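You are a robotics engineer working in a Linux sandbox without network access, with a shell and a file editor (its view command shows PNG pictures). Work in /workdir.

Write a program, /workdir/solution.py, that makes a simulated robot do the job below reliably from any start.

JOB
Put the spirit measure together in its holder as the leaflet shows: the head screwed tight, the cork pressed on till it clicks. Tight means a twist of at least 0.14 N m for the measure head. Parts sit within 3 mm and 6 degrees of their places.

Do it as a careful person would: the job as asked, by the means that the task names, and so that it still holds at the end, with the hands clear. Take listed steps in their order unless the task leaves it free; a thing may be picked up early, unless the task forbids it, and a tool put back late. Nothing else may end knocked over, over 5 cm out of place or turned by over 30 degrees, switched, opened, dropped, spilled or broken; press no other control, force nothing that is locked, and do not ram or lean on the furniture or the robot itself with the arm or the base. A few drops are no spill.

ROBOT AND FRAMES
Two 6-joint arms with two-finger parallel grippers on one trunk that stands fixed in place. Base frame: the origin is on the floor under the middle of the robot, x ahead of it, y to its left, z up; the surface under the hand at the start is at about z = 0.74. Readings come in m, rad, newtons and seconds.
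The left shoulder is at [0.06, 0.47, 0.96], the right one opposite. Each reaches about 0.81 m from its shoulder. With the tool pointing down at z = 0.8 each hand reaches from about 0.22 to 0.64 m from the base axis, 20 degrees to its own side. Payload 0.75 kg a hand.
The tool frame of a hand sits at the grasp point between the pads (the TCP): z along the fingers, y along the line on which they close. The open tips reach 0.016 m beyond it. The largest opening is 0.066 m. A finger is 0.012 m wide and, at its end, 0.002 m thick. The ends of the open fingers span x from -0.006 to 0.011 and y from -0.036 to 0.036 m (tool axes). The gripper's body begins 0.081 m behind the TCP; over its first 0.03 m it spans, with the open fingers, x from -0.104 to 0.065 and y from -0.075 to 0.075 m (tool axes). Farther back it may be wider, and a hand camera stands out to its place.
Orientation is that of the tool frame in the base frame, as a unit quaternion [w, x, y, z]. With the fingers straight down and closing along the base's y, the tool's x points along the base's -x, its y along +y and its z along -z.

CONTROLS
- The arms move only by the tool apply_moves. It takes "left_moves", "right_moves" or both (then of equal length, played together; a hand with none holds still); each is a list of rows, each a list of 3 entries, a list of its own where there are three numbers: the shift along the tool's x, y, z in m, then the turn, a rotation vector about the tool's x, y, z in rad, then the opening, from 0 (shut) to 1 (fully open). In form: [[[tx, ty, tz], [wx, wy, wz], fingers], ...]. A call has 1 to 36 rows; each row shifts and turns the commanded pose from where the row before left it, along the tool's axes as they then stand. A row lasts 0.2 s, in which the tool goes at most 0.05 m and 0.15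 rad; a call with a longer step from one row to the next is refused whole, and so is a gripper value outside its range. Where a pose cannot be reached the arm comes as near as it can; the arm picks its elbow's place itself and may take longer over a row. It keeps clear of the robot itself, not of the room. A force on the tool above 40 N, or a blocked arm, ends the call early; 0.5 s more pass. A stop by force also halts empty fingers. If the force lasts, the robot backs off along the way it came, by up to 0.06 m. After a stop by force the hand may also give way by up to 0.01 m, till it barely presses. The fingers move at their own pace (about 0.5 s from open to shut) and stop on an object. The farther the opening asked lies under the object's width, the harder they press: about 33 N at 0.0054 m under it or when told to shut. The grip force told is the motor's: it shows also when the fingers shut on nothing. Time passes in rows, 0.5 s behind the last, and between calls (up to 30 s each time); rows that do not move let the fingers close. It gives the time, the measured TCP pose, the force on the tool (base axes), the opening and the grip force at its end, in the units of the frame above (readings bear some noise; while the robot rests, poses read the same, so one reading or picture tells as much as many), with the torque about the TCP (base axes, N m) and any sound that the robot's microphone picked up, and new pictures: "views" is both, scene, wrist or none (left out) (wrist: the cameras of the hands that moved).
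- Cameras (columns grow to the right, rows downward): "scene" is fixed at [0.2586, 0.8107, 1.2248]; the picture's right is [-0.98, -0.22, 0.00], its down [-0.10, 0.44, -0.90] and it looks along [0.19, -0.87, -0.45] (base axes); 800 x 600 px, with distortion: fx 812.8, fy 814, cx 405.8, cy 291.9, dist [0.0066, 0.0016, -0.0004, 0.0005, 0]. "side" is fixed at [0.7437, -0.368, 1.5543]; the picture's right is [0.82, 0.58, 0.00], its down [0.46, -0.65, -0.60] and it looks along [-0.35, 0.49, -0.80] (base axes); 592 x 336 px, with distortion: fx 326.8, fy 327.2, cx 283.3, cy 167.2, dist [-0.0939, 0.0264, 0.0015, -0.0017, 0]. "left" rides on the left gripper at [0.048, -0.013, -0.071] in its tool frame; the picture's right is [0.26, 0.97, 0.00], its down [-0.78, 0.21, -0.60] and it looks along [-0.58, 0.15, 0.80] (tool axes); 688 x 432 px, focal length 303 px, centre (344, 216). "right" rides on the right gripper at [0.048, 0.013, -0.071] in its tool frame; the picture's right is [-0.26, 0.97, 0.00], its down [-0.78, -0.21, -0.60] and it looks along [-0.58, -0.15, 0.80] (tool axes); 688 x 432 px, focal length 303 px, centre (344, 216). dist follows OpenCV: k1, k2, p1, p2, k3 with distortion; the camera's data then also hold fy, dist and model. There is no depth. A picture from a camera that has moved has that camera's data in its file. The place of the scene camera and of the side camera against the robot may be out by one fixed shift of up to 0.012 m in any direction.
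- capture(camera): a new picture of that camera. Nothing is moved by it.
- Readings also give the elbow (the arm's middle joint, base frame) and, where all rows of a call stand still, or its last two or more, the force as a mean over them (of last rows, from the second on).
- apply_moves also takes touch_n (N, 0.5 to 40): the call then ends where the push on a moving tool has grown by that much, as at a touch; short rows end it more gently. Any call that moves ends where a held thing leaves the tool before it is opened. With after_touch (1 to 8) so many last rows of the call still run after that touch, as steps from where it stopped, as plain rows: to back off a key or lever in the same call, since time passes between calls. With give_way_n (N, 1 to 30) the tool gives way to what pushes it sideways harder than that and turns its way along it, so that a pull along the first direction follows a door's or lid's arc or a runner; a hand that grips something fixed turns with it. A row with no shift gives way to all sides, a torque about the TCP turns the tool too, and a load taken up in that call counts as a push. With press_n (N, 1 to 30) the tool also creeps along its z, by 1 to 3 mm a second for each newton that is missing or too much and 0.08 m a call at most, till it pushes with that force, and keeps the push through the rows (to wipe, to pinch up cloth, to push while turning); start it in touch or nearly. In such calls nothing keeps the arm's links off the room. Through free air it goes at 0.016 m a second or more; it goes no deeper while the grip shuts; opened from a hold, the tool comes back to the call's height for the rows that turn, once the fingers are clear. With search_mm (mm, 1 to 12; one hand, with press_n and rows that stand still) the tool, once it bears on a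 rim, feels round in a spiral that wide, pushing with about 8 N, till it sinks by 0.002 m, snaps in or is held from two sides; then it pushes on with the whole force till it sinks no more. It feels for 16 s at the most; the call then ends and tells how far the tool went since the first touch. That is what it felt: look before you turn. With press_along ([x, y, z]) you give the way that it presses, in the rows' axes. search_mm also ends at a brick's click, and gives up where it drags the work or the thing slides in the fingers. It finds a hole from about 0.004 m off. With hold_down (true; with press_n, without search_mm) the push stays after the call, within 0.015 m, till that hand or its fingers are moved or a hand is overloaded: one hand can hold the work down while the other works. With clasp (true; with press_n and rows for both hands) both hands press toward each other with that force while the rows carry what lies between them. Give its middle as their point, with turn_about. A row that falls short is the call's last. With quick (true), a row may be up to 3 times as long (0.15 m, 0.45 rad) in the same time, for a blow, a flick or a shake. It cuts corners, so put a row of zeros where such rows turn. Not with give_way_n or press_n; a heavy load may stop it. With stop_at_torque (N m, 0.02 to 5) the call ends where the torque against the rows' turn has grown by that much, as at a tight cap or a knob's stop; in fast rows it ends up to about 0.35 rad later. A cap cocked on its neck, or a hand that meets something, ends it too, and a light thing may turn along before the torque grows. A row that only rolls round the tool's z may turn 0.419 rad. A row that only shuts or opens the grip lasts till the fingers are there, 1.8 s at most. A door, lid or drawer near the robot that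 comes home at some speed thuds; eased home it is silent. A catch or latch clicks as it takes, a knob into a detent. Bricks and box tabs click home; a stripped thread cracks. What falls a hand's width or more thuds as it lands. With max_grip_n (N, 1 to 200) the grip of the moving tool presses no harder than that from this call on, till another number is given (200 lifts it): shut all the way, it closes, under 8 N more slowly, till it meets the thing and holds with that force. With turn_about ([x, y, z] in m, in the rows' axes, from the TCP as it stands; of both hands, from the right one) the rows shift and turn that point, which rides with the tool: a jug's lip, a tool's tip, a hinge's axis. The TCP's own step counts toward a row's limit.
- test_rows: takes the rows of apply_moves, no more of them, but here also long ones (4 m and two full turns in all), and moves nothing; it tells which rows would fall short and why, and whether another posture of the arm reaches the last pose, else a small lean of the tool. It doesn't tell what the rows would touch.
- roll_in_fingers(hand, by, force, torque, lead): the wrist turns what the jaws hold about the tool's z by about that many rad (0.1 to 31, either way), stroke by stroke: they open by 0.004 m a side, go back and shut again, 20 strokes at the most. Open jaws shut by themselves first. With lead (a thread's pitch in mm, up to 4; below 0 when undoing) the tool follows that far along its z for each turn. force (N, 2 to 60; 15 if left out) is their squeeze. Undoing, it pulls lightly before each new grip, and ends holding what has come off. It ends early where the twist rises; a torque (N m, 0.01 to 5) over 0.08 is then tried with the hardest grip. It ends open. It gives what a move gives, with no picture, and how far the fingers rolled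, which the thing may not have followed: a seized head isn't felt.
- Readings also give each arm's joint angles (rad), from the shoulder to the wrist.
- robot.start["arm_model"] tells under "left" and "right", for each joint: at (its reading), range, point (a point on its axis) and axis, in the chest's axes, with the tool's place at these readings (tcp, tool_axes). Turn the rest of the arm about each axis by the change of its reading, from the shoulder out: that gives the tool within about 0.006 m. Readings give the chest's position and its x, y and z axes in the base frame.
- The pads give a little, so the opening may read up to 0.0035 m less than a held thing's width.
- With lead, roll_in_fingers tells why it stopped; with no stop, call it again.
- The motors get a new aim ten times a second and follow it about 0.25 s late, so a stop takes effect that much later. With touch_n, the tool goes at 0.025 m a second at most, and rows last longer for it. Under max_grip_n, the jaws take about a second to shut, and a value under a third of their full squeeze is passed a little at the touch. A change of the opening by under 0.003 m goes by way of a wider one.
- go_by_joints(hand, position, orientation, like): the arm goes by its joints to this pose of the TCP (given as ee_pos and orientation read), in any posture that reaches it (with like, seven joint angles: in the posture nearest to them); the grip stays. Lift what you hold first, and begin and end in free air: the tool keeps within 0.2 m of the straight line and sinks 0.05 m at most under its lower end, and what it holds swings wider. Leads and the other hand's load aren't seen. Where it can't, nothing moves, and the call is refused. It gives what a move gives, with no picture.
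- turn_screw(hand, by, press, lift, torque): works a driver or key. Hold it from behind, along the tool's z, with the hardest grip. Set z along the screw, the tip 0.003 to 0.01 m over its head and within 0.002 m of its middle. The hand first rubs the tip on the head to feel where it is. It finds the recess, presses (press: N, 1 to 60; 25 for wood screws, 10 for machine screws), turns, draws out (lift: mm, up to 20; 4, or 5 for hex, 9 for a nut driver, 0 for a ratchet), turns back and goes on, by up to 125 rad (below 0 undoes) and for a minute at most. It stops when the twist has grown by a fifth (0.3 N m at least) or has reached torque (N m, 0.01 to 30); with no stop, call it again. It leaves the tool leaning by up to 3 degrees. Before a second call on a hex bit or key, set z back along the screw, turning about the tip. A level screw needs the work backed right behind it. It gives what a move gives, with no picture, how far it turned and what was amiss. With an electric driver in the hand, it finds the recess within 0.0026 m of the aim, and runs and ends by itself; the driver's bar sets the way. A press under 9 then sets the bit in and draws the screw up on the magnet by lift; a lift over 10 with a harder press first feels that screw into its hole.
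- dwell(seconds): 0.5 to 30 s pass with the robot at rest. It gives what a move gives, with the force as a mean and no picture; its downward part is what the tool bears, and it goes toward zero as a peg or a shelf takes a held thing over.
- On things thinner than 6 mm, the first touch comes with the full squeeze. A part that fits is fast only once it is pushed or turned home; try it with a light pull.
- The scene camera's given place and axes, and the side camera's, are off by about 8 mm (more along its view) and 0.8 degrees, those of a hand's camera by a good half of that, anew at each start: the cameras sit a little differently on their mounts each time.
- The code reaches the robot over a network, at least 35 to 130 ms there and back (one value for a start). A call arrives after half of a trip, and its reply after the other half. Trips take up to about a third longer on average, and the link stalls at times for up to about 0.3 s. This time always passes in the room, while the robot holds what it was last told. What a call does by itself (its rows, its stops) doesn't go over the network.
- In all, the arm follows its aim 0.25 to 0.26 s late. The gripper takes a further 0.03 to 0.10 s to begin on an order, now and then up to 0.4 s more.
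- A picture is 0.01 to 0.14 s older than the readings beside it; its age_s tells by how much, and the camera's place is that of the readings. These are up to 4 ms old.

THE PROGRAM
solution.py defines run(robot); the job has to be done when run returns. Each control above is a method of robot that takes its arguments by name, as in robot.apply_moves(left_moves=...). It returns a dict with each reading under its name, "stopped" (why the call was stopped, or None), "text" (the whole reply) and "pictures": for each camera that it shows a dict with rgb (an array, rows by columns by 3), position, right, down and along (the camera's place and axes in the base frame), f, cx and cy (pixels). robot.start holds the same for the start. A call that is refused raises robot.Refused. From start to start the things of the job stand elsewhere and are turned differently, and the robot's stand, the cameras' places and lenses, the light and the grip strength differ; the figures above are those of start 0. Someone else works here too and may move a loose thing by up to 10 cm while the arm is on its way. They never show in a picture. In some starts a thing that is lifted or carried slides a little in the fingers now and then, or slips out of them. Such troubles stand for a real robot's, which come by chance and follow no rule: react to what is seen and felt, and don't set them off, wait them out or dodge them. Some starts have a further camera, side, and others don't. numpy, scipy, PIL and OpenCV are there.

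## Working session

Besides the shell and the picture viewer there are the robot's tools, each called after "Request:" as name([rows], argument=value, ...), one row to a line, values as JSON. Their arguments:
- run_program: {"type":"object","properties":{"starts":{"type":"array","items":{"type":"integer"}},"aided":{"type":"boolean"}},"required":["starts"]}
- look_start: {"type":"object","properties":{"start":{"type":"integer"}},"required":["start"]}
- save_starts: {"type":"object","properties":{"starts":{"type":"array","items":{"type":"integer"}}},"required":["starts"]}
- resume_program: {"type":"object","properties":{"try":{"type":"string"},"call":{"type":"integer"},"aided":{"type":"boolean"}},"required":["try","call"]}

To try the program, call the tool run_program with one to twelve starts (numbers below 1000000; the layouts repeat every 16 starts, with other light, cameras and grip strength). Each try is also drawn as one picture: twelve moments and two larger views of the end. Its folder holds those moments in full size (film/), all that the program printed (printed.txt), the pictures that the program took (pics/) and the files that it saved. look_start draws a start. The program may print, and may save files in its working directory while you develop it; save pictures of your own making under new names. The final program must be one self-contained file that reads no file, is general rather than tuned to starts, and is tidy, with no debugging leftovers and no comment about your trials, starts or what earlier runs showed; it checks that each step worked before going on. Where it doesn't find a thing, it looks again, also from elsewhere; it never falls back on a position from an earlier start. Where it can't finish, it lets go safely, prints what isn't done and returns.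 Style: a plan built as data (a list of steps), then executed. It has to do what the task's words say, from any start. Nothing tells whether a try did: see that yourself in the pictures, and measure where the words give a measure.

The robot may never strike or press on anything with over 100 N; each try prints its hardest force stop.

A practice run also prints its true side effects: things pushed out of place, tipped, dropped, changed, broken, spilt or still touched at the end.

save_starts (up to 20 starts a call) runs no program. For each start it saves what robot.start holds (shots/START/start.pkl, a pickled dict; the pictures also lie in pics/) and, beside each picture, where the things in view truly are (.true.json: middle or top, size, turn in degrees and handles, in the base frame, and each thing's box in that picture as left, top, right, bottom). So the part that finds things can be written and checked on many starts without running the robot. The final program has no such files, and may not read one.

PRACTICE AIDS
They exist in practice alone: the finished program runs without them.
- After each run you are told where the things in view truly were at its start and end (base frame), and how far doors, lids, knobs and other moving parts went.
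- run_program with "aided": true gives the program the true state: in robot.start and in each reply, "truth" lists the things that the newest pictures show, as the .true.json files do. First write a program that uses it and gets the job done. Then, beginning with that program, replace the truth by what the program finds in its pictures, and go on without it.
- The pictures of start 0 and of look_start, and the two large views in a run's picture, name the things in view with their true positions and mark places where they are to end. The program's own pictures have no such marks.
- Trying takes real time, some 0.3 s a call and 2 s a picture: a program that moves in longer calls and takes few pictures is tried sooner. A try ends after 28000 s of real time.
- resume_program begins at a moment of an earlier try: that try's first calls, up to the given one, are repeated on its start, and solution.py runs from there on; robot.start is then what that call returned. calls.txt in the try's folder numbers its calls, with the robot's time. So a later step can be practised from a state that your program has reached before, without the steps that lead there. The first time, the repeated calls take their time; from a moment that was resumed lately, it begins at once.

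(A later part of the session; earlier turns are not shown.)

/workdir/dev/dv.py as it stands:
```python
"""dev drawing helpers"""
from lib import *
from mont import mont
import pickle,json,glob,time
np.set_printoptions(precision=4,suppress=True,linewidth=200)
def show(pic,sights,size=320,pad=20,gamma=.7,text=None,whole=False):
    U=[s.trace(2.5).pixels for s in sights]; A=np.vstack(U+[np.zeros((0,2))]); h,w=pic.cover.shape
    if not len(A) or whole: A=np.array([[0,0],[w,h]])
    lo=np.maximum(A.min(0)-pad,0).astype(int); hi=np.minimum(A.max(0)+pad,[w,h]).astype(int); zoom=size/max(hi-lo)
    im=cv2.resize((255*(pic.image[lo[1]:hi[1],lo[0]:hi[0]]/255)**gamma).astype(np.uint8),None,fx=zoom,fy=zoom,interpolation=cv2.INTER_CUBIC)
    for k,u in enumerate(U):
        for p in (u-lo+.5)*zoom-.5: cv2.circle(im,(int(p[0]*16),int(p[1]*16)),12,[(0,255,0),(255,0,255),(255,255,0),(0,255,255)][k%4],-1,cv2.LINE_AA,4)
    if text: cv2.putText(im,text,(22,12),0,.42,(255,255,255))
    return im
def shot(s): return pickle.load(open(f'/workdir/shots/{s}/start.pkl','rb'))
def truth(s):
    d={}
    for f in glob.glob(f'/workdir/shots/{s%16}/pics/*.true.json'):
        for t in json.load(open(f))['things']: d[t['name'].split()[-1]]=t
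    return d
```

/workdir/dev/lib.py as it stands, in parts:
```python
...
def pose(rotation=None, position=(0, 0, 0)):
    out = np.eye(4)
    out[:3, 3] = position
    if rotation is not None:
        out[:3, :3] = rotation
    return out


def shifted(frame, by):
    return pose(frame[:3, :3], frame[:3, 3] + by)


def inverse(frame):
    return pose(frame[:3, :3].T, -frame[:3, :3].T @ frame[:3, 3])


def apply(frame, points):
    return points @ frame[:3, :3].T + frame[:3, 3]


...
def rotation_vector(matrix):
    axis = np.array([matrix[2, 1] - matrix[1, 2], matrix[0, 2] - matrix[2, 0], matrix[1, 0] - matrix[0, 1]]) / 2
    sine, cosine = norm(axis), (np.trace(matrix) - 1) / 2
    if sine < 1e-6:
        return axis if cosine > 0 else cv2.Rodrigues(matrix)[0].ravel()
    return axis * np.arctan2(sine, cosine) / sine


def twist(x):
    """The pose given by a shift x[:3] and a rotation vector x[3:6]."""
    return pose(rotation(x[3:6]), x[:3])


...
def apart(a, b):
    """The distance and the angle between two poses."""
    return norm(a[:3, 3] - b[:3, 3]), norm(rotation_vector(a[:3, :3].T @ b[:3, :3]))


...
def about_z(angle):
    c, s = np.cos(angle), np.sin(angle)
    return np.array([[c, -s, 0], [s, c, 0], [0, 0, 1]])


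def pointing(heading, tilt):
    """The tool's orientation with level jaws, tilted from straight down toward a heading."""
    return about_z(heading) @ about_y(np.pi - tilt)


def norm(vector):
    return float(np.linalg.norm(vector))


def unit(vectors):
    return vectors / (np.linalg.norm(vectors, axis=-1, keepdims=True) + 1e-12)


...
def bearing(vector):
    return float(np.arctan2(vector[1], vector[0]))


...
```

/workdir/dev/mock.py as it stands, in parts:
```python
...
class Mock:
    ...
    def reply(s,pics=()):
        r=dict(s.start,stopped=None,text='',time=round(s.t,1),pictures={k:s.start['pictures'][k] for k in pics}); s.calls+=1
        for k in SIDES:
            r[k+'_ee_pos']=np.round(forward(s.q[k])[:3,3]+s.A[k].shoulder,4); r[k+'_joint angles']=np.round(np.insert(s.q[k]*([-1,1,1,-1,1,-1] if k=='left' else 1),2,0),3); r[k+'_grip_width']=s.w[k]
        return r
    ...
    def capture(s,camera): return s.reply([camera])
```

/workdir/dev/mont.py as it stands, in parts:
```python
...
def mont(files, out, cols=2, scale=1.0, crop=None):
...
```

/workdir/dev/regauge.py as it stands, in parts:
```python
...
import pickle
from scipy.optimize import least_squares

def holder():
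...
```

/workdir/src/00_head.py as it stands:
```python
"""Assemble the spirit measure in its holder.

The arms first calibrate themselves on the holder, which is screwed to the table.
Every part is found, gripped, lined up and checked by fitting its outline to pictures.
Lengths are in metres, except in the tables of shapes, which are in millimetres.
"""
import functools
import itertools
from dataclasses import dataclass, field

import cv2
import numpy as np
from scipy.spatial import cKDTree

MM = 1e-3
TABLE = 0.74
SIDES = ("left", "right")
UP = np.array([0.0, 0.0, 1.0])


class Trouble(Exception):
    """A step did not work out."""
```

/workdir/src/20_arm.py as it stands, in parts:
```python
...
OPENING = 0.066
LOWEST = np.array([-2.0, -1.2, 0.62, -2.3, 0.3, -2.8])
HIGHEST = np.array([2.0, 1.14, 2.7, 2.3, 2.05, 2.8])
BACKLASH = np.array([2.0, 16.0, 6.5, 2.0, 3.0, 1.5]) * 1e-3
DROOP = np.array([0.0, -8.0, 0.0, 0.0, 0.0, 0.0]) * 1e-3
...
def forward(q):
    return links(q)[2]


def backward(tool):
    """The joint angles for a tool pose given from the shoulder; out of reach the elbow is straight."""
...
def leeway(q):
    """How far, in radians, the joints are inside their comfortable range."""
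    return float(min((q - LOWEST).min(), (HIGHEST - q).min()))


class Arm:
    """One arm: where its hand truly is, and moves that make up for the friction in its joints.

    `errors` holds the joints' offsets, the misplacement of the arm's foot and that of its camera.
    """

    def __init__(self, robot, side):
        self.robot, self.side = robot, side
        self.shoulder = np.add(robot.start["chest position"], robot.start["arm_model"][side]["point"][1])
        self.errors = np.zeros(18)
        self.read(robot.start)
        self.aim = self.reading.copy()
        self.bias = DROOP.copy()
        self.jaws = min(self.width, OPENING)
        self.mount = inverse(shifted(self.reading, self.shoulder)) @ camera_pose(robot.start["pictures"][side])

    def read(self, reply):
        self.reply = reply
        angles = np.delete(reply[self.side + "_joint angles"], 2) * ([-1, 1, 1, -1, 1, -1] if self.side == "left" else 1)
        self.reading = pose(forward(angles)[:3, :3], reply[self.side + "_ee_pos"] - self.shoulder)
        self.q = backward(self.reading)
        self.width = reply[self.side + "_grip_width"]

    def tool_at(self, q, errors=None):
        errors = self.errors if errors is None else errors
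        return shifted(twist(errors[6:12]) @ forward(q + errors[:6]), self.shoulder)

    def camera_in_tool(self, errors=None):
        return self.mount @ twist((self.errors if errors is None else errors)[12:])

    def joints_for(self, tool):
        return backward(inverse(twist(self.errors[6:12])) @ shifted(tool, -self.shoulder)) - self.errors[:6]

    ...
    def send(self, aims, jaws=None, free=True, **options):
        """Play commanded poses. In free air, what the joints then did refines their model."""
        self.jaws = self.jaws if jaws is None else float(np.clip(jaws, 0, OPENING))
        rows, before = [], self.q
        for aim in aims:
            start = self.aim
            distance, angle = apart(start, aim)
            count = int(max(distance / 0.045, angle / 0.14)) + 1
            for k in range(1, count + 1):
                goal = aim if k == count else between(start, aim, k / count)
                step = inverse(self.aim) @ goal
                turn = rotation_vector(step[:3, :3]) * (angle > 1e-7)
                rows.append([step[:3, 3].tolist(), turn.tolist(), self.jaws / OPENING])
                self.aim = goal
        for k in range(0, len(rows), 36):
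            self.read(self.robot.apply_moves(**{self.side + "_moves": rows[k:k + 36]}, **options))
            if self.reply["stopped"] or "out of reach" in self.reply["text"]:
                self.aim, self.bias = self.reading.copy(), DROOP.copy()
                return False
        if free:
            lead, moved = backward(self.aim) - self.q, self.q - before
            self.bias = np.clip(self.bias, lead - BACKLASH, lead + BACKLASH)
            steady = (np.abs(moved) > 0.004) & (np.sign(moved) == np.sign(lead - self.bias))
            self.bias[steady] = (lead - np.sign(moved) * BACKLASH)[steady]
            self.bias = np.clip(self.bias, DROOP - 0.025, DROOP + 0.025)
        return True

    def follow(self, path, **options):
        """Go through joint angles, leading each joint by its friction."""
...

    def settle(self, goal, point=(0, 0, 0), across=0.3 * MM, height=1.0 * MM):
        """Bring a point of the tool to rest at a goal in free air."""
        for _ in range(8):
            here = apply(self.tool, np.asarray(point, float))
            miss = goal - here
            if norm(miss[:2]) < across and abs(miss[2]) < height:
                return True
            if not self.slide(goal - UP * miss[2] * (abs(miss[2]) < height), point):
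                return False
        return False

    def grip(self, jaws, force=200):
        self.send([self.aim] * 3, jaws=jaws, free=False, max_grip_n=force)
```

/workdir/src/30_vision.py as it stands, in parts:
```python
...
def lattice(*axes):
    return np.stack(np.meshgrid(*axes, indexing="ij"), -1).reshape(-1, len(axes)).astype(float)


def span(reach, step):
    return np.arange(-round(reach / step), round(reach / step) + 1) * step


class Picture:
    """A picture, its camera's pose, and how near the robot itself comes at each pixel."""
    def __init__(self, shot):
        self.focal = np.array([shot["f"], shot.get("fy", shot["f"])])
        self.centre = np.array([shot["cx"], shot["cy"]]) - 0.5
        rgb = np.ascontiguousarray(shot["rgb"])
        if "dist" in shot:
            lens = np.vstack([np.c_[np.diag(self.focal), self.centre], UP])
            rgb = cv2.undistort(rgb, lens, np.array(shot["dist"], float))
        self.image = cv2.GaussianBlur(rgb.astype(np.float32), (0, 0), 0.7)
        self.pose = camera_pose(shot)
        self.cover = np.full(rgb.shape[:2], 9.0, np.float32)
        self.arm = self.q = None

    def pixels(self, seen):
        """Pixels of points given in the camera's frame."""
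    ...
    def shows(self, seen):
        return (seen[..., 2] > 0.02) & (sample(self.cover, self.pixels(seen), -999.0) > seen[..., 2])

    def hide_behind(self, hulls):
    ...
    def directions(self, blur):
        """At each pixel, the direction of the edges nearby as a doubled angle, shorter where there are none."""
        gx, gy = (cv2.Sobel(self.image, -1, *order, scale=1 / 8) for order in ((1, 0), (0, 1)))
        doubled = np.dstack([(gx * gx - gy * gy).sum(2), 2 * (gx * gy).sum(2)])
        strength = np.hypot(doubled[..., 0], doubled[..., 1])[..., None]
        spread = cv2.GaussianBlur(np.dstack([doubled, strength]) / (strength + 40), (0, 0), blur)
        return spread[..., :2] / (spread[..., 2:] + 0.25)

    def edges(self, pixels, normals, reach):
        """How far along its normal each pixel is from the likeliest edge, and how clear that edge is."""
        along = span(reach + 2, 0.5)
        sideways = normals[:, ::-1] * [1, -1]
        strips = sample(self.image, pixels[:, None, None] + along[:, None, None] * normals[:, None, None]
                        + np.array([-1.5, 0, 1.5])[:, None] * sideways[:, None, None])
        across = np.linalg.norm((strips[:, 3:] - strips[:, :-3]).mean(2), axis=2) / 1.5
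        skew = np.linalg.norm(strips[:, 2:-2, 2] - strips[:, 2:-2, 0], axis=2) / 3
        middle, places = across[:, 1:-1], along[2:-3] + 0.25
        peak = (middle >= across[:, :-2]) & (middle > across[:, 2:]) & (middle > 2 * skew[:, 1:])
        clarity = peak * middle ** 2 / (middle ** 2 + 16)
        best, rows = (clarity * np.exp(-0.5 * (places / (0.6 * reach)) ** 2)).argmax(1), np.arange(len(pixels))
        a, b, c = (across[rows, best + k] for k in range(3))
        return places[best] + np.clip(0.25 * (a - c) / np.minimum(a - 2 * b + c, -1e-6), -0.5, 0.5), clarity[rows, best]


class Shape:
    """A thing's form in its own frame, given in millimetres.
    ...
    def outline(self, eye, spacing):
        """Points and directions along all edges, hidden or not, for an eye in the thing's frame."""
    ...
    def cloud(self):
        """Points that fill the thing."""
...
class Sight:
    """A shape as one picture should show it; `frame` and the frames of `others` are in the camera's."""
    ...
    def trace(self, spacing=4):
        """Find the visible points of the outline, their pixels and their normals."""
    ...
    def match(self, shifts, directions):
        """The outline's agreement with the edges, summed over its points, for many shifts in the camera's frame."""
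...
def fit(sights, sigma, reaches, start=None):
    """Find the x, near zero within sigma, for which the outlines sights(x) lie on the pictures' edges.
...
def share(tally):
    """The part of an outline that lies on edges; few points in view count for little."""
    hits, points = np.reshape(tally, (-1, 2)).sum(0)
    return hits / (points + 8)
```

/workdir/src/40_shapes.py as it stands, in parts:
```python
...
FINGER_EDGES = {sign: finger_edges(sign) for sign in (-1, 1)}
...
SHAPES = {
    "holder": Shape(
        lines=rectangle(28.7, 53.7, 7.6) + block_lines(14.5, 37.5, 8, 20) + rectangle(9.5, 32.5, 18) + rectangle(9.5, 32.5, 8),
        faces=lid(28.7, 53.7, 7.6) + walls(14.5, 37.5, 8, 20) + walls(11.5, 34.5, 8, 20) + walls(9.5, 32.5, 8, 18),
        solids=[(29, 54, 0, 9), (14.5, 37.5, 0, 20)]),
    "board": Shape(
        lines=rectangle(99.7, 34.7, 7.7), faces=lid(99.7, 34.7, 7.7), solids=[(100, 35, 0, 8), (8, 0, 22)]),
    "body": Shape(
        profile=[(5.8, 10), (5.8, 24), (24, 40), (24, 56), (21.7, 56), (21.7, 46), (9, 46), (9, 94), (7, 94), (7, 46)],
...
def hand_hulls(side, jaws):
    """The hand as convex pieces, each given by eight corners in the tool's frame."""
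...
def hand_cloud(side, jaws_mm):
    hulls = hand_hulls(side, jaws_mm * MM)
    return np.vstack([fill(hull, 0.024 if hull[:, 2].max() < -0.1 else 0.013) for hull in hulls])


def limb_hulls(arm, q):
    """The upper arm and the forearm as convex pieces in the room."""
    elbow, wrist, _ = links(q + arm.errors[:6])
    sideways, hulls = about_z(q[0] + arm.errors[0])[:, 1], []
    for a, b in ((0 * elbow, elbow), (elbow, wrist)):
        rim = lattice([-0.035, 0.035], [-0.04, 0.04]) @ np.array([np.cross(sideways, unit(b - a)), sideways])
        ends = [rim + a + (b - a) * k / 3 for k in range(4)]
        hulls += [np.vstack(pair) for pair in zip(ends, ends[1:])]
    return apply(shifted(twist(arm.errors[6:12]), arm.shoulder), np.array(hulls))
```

View /workdir/pics/a.png

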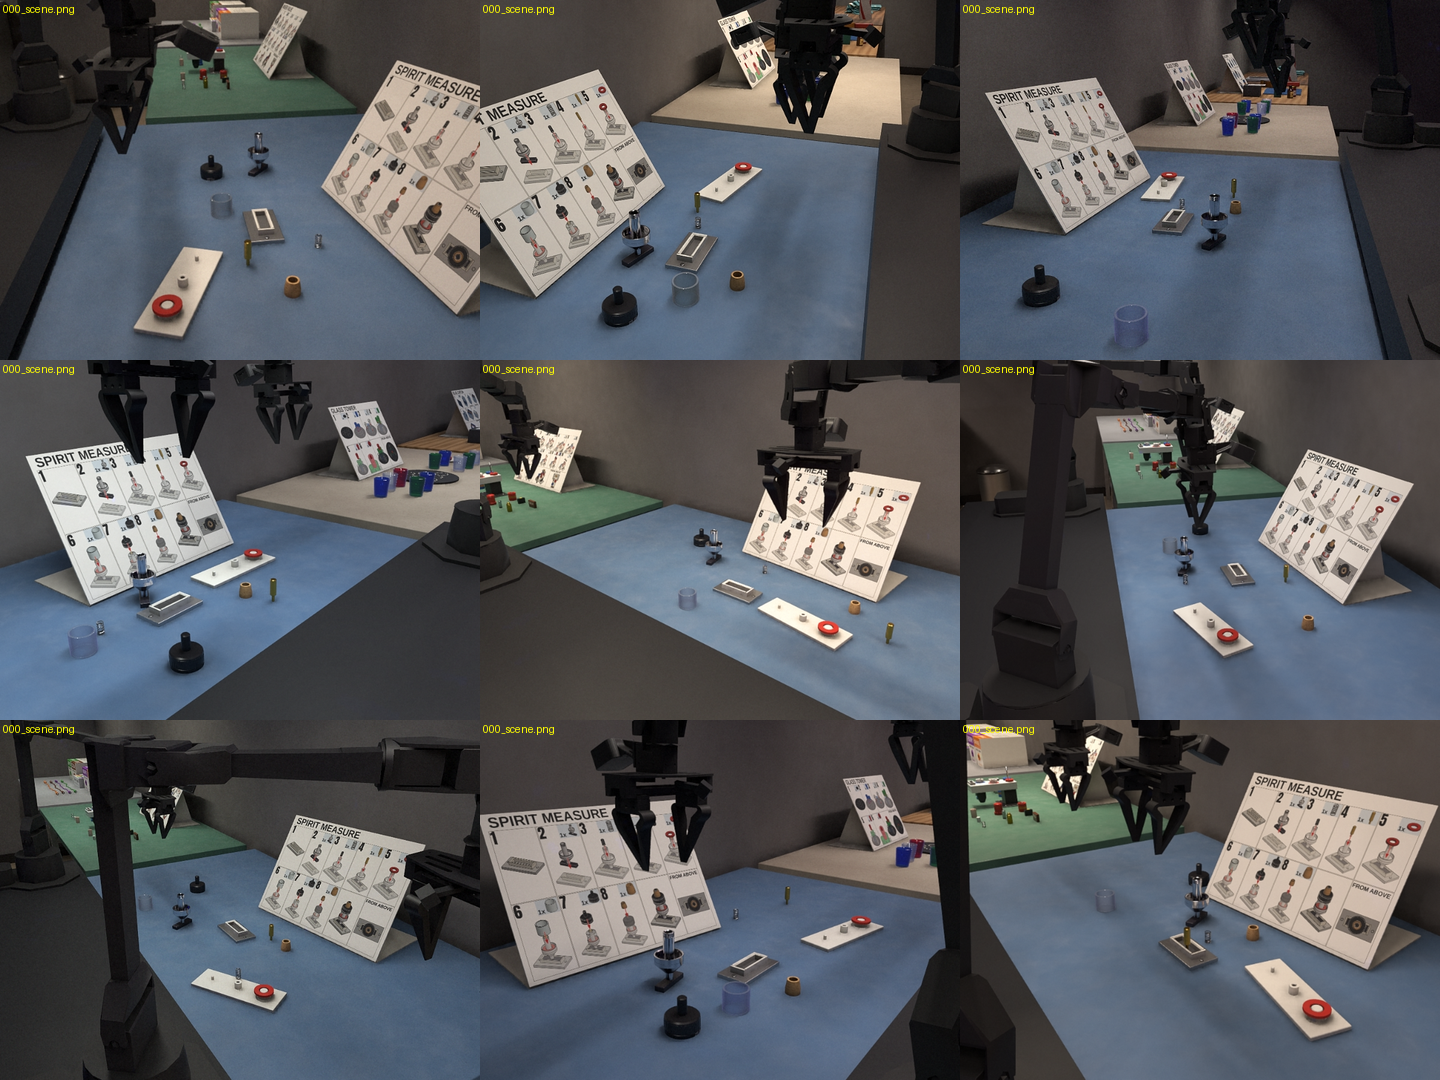

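```bash
cd /workdir && python - <<'E'
import re
p='src/20_arm.py'; s=open(p).read()
s=s.replace("BACKLASH = np.array([2.0, 16.0, 6.5, 2.0, 3.0, 1.5]) * 1e-3","BACKLASH = np.array([3.0, 18.0, 8.0, 2.5, 5.0, 2.0]) * 1e-3")
s=s.replace("""        self.errors = np.zeros(18)
        self.read""","""        self.errors = np.zeros(18)
        self.partner = self.load = self.held = None
        self.read""")
s=s.replace("""    `errors` holds the joints' offsets, the misplacement of the arm's foot and that of its camera.
""","""    `errors` holds the joints' offsets, the misplacement of the arm's foot and that of its camera.
    `load` names the part in the hand, and `held` is its pose in the tool's frame.
""")
s=s.replace("""            if self.reply["stopped"] or""","""            self.partner.read(self.reply)
            if self.reply["stopped"] or""")
s=s.replace("np.clip(self.bias, DROOP - 0.025, DROOP + 0.025)","np.clip(self.bias, DROOP - 0.08, DROOP + 0.08)")
i=s.index("    def settle"); j=s.index("    def grip")
s=s[:i]+s[j:]
open(p,'w').write(s)
p='src/40_shapes.py'; s=open(p).read()
s=s.replace("for k in range(4)]\n        hulls","for k in range(7)]\n        hulls").replace("(b - a) * k / 3","(b - a) * k / 6")
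s=s.replace('''    "body": Shape(''','''    "leaflet": Shape(
        lines=[((0, -210, 0), (0, 210, 0)), ((193, -210, 265), (193, 210, 265)),
               ((0, -210, 0), (193, -210, 265)), ((0, 210, 0), (193, 210, 265))],
        faces=[((0, -210, 0), (0, 210, 0), (193, -210, 265))]),
    "body": Shape(''')
open(p,'w').write(s)
E
cat > src/50_cell.py <<'E'
# ---------------------------------------------------------------- the work cell

PLATFORM_FRONT, PLATFORM_TOP = 0.19, 0.84
TALLEST = 0.1
NEAREST_LEAFLET = 0.6
LEAFLET_NORMAL = unit(np.array([-265.0, 0, 193.0]))
LEAFLET_CORNERS = np.array([(x, y, z) for x, z in ((0, 0), (193, 265), (193, 0)) for y in (-215, 215)]) * MM
ARM_GAP = 0.045


def standing(x, y, yaw=0.0, height=0.0):
    return pose(about_z(yaw), (x, y, TABLE + height))


class Cell:
    """The two arms, what is known to stand where, and moves that keep clear of it all."""

    def __init__(self, robot):
        self.robot = robot
        self.arms = left, right = [Arm(robot, side) for side in SIDES]
        left.partner, right.partner = right, left
        self.places = {}
        self.surveyed = False
        self.random = np.random.default_rng(0)

    def picture(self, camera, shot=None):
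        shot = shot or self.robot.capture(camera=camera)["pictures"][camera]
        picture = Picture(shot)
        for arm in self.arms:
            q = arm.q
            if arm.side == camera:
                q = backward(shifted(picture.pose @ inverse(arm.mount), -arm.shoulder))
                picture.arm, picture.q = arm, q
                picture.pose = arm.tool_at(q) @ arm.camera_in_tool()
        for arm in self.arms:
            q = picture.q if arm is picture.arm else arm.q
            picture.hide_behind(apply(arm.tool_at(q), hand_hulls(arm.side, arm.width)))
            if arm is not picture.arm:
                picture.hide_behind(limb_hulls(arm, q))
        return picture

    def distance(self, points, ignore=()):
        """How near points come to the furniture and to the things on it."""
        x, _, z = points.T
        nearest = np.maximum(x - PLATFORM_FRONT, z - PLATFORM_TOP).min()
        if "table" not in ignore:
            nearest = min(nearest, z.min() - TABLE - (0 if self.surveyed else TALLEST))
        if not self.surveyed:
            nearest = min(nearest, ((points - (NEAREST_LEAFLET, 0, TABLE)) @ LEAFLET_NORMAL).min())
        for name, frame in self.places.items():
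            if name == "leaflet":
                local = apply(inverse(frame), points)
                gaps = np.c_[local @ LEAFLET_NORMAL, np.abs(local[:, 1]) - 0.215, local[:, 2] - 0.27]
                nearest = min(nearest, gaps.max(1).min())
            elif name not in ignore:
                near = points[np.linalg.norm(points - frame[:3, 3], axis=1) < nearest + 0.11]
                if len(near):
                    nearest = min(nearest, SHAPES[name].distance(apply(inverse(frame), near)).min())
        return float(nearest)

    def hand_points(self, arm, tool, jaws=None):
        return apply(tool, hand_cloud(arm.side, round((arm.width if jaws is None else jaws) / MM)))

    def arm_points(self, arm, q):
        tool = arm.tool_at(q)
        points = [self.hand_points(arm, tool), limb_hulls(arm, q)[:, 4:].reshape(-1, 3)]
        return np.vstack(points + ([apply(tool @ arm.held, SHAPES[arm.load].cloud())] if arm.load else []))

    def room(self, arm, q, partner):
        """The clearance of a whole arm and its load; `partner` is a tree of the other arm's points."""
        points = self.arm_points(arm, q)
        return min(self.distance(points), partner.query(points, distance_upper_bound=0.15)[0].min() - ARM_GAP)

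    def partner_tree(self, arm):
        return cKDTree(self.arm_points(arm.partner, arm.partner.q))

    def home(self, arm):
        sign = np.sign(arm.shoulder[1])
        return arm.joints_for(pose(pointing(-0.3 * sign, 0.3), (0.36, 0.45 * sign, 1.02)))

    def routes(self, arm, goal):
        """Ways to joint angles, each a list of stations, the plain ones first."""
        def raised(q, by):
            return np.clip(arm.joints_for(shifted(arm.tool_at(q), by)), LOWEST, HIGHEST)

        yield [goal]
        for height in (0.04, 0.08, 0.13):
            ends = [raised(q, UP * height) for q in (arm.q, goal)]
            yield from ([ends[1], goal], [ends[0], goal], ends + [goal])
        for _ in range(60):
            ends = [raised(q, self.random.uniform((-0.05, -0.04, 0), (0.02, 0.04, 0.12))) for q in (arm.q, goal)]
            middle = (ends[0] + ends[1]) / 2
            yield [ends[0], middle + self.random.uniform() * (self.home(arm) - middle), ends[1], goal]

    def path(self, arm, goal):
        """Joint angles along a way that is clear, the more so the farther it is from its ends."""
        partner = self.partner_tree(arm)
        ends = [(arm.tool_at(q)[:3, 3], self.room(arm, q, partner)) for q in (arm.q, goal)]

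        def clear(q):
            here = arm.tool_at(q)[:3, 3]
            needed = min([0.03] + [room - 3 * MM + 0.15 * norm(here - end) for end, room in ends])
            return self.room(arm, q, partner) > needed

        for stations in self.routes(arm, goal):
            path = []
            for a, b in zip([arm.q] + stations, stations):
                distance, angle = apart(forward(a), forward(b))
                count = int(max(distance / 0.033, angle / 0.12, np.abs(b - a).max() / 0.12)) + 1
                path += [a + (b - a) * (k + 1) / count for k in range(count)]
            if all(clear((a + b) / 2) and clear(b) for a, b in zip([arm.q] + path, path)):
                return path
        return None

    def travel(self, arm, goal):
        """Take an arm to joint angles, sending the other one home if it is in the way."""
        for _ in range(3):
            path = self.room(arm, goal, self.partner_tree(arm)) > 0 and self.path(arm, goal)
            if not path:
                self.park(arm.partner)
                path = self.path(arm, goal)
            if not path:
                raise Trouble(f"the {arm.side} arm finds no clear way")
            if arm.follow(path) and apart(arm.tool, arm.tool_at(goal))[0] < 0.01:
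                return
        raise Trouble(f"the {arm.side} arm does not get where it should")

    def park(self, arm):
        if np.abs(arm.q - self.home(arm)).max() > 0.1:
            arm.follow(self.path(arm, self.home(arm)) or [arm.q])

    def viewpoints(self, arm, target, distances, count=150, tilts=(0, 1.0), spread=0.0):
        """Joint angles with room to spare at which the camera has a point in view, clear of the fingers."""
        camera, partner = arm.camera_in_tool(), self.partner_tree(arm)
        for _ in range(count):
            ray = unit(np.array([spread * self.random.uniform(-1, 1) - 0.03 * np.sign(camera[1, 3]) * -1, -0.36, 1]))
            turn = pointing(bearing(target - arm.shoulder) + self.random.uniform(-1.5, 1.5), self.random.uniform(*tilts))
            turn = turn @ about_z(spread * self.random.uniform(-2, 2))
            q = arm.joints_for(pose(turn, target - turn @ apply(camera, ray * self.random.uniform(*distances))))
            if leeway(q) > 0.03 and self.room(arm, q, partner) > 0.03:
                yield q
E
sed -i 's/ - 0.03 \* np.sign(camera\[1, 3\]) \* -1//' src/50_cell.py
cat > src/60_find.py <<'E'
# ---------------------------------------------------------------- finding things

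def sight_of(picture, name, frame, others=None):
    """A thing as a picture should show it, partly hidden by the `others` in front of it."""
    to_camera, eye = inverse(picture.pose), picture.pose[:3, 3]
    ray = unit(frame[:3, 3] - eye)
    near = [(SHAPES[other], to_camera @ place) for other, place in (others or {}).items()
            if other != name and norm(np.cross(place[:3, 3] - eye, ray)) < (0.5 if other == "leaflet" else 0.16)]
    return Sight(picture, SHAPES[name], to_camera @ frame, near)


def scan(name, frame, shifts, pictures, blur, others=None):
    """How well a thing's outline agrees with the pictures at each of many small shifts from a pose."""
    total, count = np.zeros(len(shifts)), 20
    for picture in pictures:
        if picture.shows(apply(inverse(picture.pose), frame[:3, 3] + shifts[::len(shifts) // 8 + 1])).any():
            sight = sight_of(picture, name, frame, others).trace(2.5 * blur)
            if len(sight.points):
                total += sight.match(shifts @ picture.pose[:3, :3], picture.directions(blur))
                count += len(sight.points)
    return total / count


def peaks(candidates, count, spacing):
    """The best of (score, pose) pairs that lie well apart."""
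    best = []
    for score, frame in sorted(candidates, key=lambda pair: -pair[0]):
        if len(best) < count and all(norm(frame[:3, 3] - other[:3, 3]) > spacing for other in best):
            best.append(frame)
    return best


def sweep(name, frames, reach, step, pictures, blur, others=None):
    """The best level shift from each of some poses, as (score, pose) pairs."""
    shifts = lattice(span(reach, step), span(reach, step), [0])
    scores = [scan(name, frame, shifts, pictures, blur, others) for frame in frames]
    return [(score.max(), shifted(frame, shifts[score.argmax()])) for score, frame in zip(scores, frames)]


def refine(name, frame, pictures, sigma, reaches, others=None):
    """Fit a thing's pose, starting from a guess; sigma is along and about its own axes.

    Gives the pose, its information matrix and the tally of its outline.
    """
    x, information, tally = fit(lambda x: [sight_of(p, name, frame @ twist(x), others) for p in pictures], sigma, reaches)
    return frame @ twist(x), information, tally
E
cat > src/70_calibrate.py <<'E'
# ---------------------------------------------------------------- calibration on the holder

ERROR_SIGMA = np.array([0.02, 0.02, 0.02, 0.04, 0.04, 0.05] + [0.006] * 3 + [0.015, 0.025, 0.01] + [0.005] * 3 + [0.01] * 3)
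VIEW_NOISE = np.array([0.2 * MM] * 3 + [0.002] * 3)
VIEWS_PER_ARM = 6


def holder_guesses(pictures):
    """Where the holder may be, the likeliest place first."""
    tiles = [standing(*spot) for spot in lattice(np.arange(0.3, 0.7, 0.08), span(0.4, 0.08), np.arange(12) * np.pi / 12)]
    found = []
    for picture in pictures:
        for frame in peaks(sweep("holder", tiles, 0.04, 0.004, [picture], 2.0), 4, 0.03):
            frame, _, tally = refine("holder", frame, [picture], [0.01] * 3 + [0.02, 0.02, 0.2], [5, 4, 3, 2])
            found.append((share(tally), standing(*frame[:2, 3], bearing(frame[:3, 0]))))
    return peaks(found, 5, 0.04)


def see_holder(picture, guess, reach):
    """The holder's pose in a hand camera's frame and its covariance, or None if it doesn't show."""
    turns = [guess @ pose(about_z(turn)) for turn in span(3 * reach, 0.06)]
    frames = [shifted(turned, UP * height) for turned in turns for height in span(reach / 3, 0.006)]
    best = None
    for frame in peaks(sweep("holder", frames, reach, 0.002, [picture], 2.5), 3, 0.002):
        frame, information, tally = refine("holder", frame, [picture], [0.02] * 3 + [0.1] * 3, [6, 5, 4, 3, 2, 2])
        if best is None or share(tally) > best[0]:
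            best = share(tally), inverse(picture.pose) @ frame, np.linalg.inv(information) + np.diag(VIEW_NOISE ** 2)
    picture.score = best[0]
    return best[1:] if best[0] > 0.5 else None


def see_fingers(arm, pictures):
    """How the camera sits on the hand, from the open fingers in its pictures, and the covariance of that."""
    def sights(x):
        return [Sight(picture, FINGER_EDGES[sign], inverse(arm.mount @ twist(x)) @ pose(None, (0, sign * OPENING / 2, 0)))
                for picture in pictures for sign in (-1, 1)]

    shifts = lattice(span(0.013, 0.0008), span(0.013, 0.0008), span(0.014, 0.002))
    scores = 0
    for sight in sights(np.zeros(6)):
        scores = scores + sight.trace(10).match(shifts, sight.picture.directions(2.5))
    starts = peaks([(scores[k], pose(None, -shifts[k])) for k in np.argsort(-scores)[:200]], 3, 0.003)
    fits = [fit(sights, ERROR_SIGMA[12:], [6, 4, 3, 2, 2], np.r_[start[:3, 3], 0, 0, 0]) for start in starts]
    x, information, tally = max(fits, key=lambda result: share(result[2]))
    arm.finger_score = share(tally)
    return x, np.linalg.inv(information) * len(pictures)


def holder_residual(arm, errors, holder, q, seen):
    off = inverse(seen) @ inverse(arm.tool_at(q, errors) @ arm.camera_in_tool(errors)) @ holder
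    return np.r_[off[:3, 3], rotation_vector(off[:3, :3])]


def slopes_of(function, x):
    value = function(x)
    return value, np.array([function(x + 1e-6 * axis) - value for axis in np.eye(len(x))]).T / 1e-6


def whitener(covariance):
    return np.linalg.inv(np.linalg.cholesky(covariance))


class Calibration:
    """The errors of both arms and the holder's place that best explain all views of it."""

    def __init__(self, cell):
        self.cell, self.views, self.fingers = cell, [], {}
        self.information = np.diag(1 / np.r_[ERROR_SIGMA, ERROR_SIGMA, 1, 1, 1] ** 2)

    def columns(self, arm):
        first = 18 * self.cell.arms.index(arm)
        return slice(first, first + 18)

    def residuals(self, x):
        holder, rows = standing(*x[36:]), [x[:36] / np.tile(ERROR_SIGMA, 2)]
        for arm, (mount, covariance) in self.fingers.items():
            rows.append(whitener(covariance) @ (x[self.columns(arm)][12:] - mount))
        for arm, q, seen, weight in self.views:
            off = weight @ holder_residual(arm, x[self.columns(arm)], holder, q, seen)
            rows.append(off * np.sqrt(np.log1p(off @ off / 25) / (off @ off / 25 + 1e-12)))
        return np.concatenate(rows)

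    def solve(self):
        holder = self.cell.places["holder"]
        x = np.r_[self.cell.arms[0].errors, self.cell.arms[1].errors, holder[:2, 3], bearing(holder[:3, 0])]
        result = least_squares(self.residuals, x, x_scale=0.01, max_nfev=25)
        self.information = result.jac.T @ result.jac + 1e-3 * np.eye(len(x))
        for arm in self.cell.arms:
            arm.errors = result.x[self.columns(arm)]
        self.cell.places["holder"] = standing(*result.x[36:])

    def next_view(self, arm, plain):
        """The viewpoint that tells the most; a plain one has the holder in the middle of the picture."""
        holder = self.cell.places["holder"]
        doubt = np.linalg.inv(self.information)[self.columns(arm), self.columns(arm)]

        def gain(q):
            seen = inverse(arm.tool_at(q) @ arm.camera_in_tool()) @ holder
            slopes = slopes_of(lambda errors: holder_residual(arm, errors, holder, q, seen), arm.errors)[1]
            slopes = slopes / VIEW_NOISE[:, None] / (seen[2, 3] / 0.2) ** 2
            return np.linalg.slogdet(np.eye(6) + slopes @ doubt @ slopes.T)[1] - 0.7 * np.abs(q - arm.q).max()

        options = self.cell.viewpoints(arm, holder[:3, 3], (0.19, 0.32), 300, (0, 0.7), 0.1 if plain else 0.4)
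        q = max(options, key=gain, default=None)
        if q is None:
            raise Trouble(f"the {arm.side} hand cannot look at the holder")
        return q

    def add_view(self, arm, pictures):
        first = not any(view[0] is arm for view in self.views)
        self.cell.travel(arm, self.next_view(arm, first))
        pictures.append(self.cell.picture(arm.side))
        seen = see_holder(pictures[-1], self.cell.places["holder"], 0.05 if first else 0.02)
        if seen:
            self.views.append((arm, pictures[-1].q, seen[0], whitener(seen[1])))
            self.fingers[arm] = see_fingers(arm, pictures[-4:])
            self.solve()
        return bool(seen)


def calibrate(cell):
    """Find the holder, and calibrate both arms on it. Gives the pictures taken."""
    for arm in cell.arms:
        arm.grip(OPENING)
    shots = cell.robot.start["pictures"]
    guesses = holder_guesses([cell.picture(name, shot) for name, shot in shots.items() if name not in SIDES])
    calibration, pictures = Calibration(cell), {arm: [] for arm in cell.arms}
    for guess in guesses:
        cell.places["holder"] = guess
        arm = cell.arms[int(guess[1, 3] < 0)]
        cell.park(arm.partner)
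        if any(calibration.add_view(arm, pictures[arm]) for _ in range(2)):
            break
    else:
        raise Trouble("the holder is not to be seen")
    for arm in (arm, arm.partner):
        cell.park(arm.partner)
        while sum(view[0] is arm for view in calibration.views) < VIEWS_PER_ARM:
            if len(pictures[arm]) > 3 * VIEWS_PER_ARM:
                raise Trouble(f"the {arm.side} camera does not make out the holder")
            calibration.add_view(arm, pictures[arm])
    cell.calibration = calibration
    return sum(pictures.values(), [])
E
python - <<'E'
p='/workdir/src/00_head.py'; s=open(p).read()
s=s.replace("from scipy.spatial","from scipy.optimize import least_squares\nfrom scipy.spatial"); open(p,'w').write(s)
p='/workdir/src/30_vision.py'; s=open(p).read()
s=s.replace("""        self.arm = self.q = None
""","""        self.arm = self.q = None
        self.maps = {}
""")
i=s.index("        gx, gy = "); j=s.index("    def edges")
s=s[:i]+"""        if blur not in self.maps:
            gx, gy = (cv2.Sobel(self.image, -1, *order, scale=1 / 8) for order in ((1, 0), (0, 1)))
            doubled = np.dstack([(gx * gx - gy * gy).sum(2), 2 * (gx * gy).sum(2)])
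            strength = np.hypot(doubled[..., 0], doubled[..., 1])[..., None]
            spread = cv2.GaussianBlur(np.dstack([doubled, strength]) / (strength + 40), (0, 0), blur)
            self.maps[blur] = spread[..., :2] / (spread[..., 2:] + 0.25)
        return self.maps[blur]

"""+s[j:]
open(p,'w').write(s)
E
python build.py && cd dev && cat > t2.py <<'E'
from dv import *
import mock
ims=[]
for s in range(16):
    m=mock.Mock(s); c=Cell(m); t0=time.time()
    P=[c.picture(n,sh) for n,sh in m.start['pictures'].items() if n not in SIDES]
    out=[]
    for p in P:
        g=holder_guesses([p]); out.append(g[0]); ims.append(show(p,[sight_of(p,'holder',g[0])],160))
    g=holder_guesses(P)
    print(s,[(x[:2,3].round(3),round(bearing(x[:3,0]),2)) for x in out+g[:2]],'%.1fs'%(time.time()-t0))
mont(ims,'../pics/a.png',8)
E
python t2.py
```

```text
905 lines
0 [(array([0.491, 0.083]), 0.01), (array([0.485, 0.084]), 0.0), (array([0.491, 0.083]), 0.01), (array([ 0.398, -0.216]), 2.92)] 5.9s
1 [(array([0.545, 0.027]), -0.01), (array([0.54 , 0.032]), 0.0), (array([0.545, 0.027]), -0.01), (array([0.58 , 0.272]), 2.35)] 5.2s
2 [(array([ 0.455, -0.013]), -0.01), (array([ 0.477, -0.019]), -0.02), (array([ 0.455, -0.013]), -0.01), (array([ 0.466, -0.335]), 2.89)] 5.1s
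3 [(array([0.524, 0.066]), -0.01), (array([0.531, 0.02 ]), -0.01), (array([0.524, 0.066]), -0.01), (array([0.531, 0.02 ]), -0.01)] 5.3s
4 [(array([ 0.476, -0.066]), 0.0), (array([ 0.485, -0.078]), -0.01), (array([ 0.476, -0.066]), 0.0), (array([ 0.587, -0.255]), 0.01)] 4.3s
5 [(array([ 0.475, -0.022]), 0.01), (array([ 0.473, -0.015]), -0.0), (array([ 0.473, -0.015]), -0.0), (array([0.646, 0.039]), -0.04)] 5.0s
6 [(array([ 0.471, -0.018]), -0.01), (array([ 0.476, -0.028]), 0.01), (array([ 0.471, -0.018]), -0.01), (array([0.639, 0.087]), 0.01)] 5.0s
7 [(array([0.447, 0.068]), -0.01), (array([0.47 , 0.079]), 0.0), (array([0.447, 0.068]), -0.01), (array([0.637, 0.15 ]), 2.62)] 4.7s
8 [(array([0.481, 0.069]), 0.01), (array([0.476, 0.091]), -0.0), (array([0.476, 0.091]), -0.0), (array([ 0.633, -0.028]), 0.07)] 5.0s
9 [(array([0.473, 0.001]), 0.02), (array([0.473, 0.019]), 0.01), (array([0.473, 0.001]), 0.02), (array([0.608, 0.046]), 0.02)] 4.1s
10 [(array([0.473, 0.043]), -0.01), (array([ 0.636, -0.186]), -0.08), (array([0.473, 0.043]), -0.01), (array([ 0.627, -0.021]), -0.02)] 4.8s
11 [(array([0.458, 0.085]), 0.01), (array([0.48 , 0.079]), -0.01), (array([0.458, 0.085]), 0.01), (array([ 0.64 , -0.091]), 0.1)] 5.1s
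12 [(array([ 0.528, -0.065]), 0.01), (array([ 0.527, -0.089]), -0.0), (array([ 0.528, -0.065]), 0.01), (array([0.392, 0.079]), 2.53)] 5.7s
13 [(array([0.468, 0.081]), -0.0), (array([0.471, 0.075]), 0.02), (array([0.468, 0.081]), -0.0), (array([0.659, 0.021]), 2.96)] 5.1s
14 [(array([ 0.464, -0.114]), 0.02), (array([ 0.463, -0.111]), -0.01), (array([ 0.463, -0.111]), -0.01), (array([ 0.663, -0.28 ]), 0.15)] 5.5s
15 [(array([ 0.515, -0.013]), -0.01), (array([ 0.512, -0.042]), 0.02), (array([ 0.515, -0.013]), -0.01), (array([0.493, 0.436]), 2.99)] 5.2s
```

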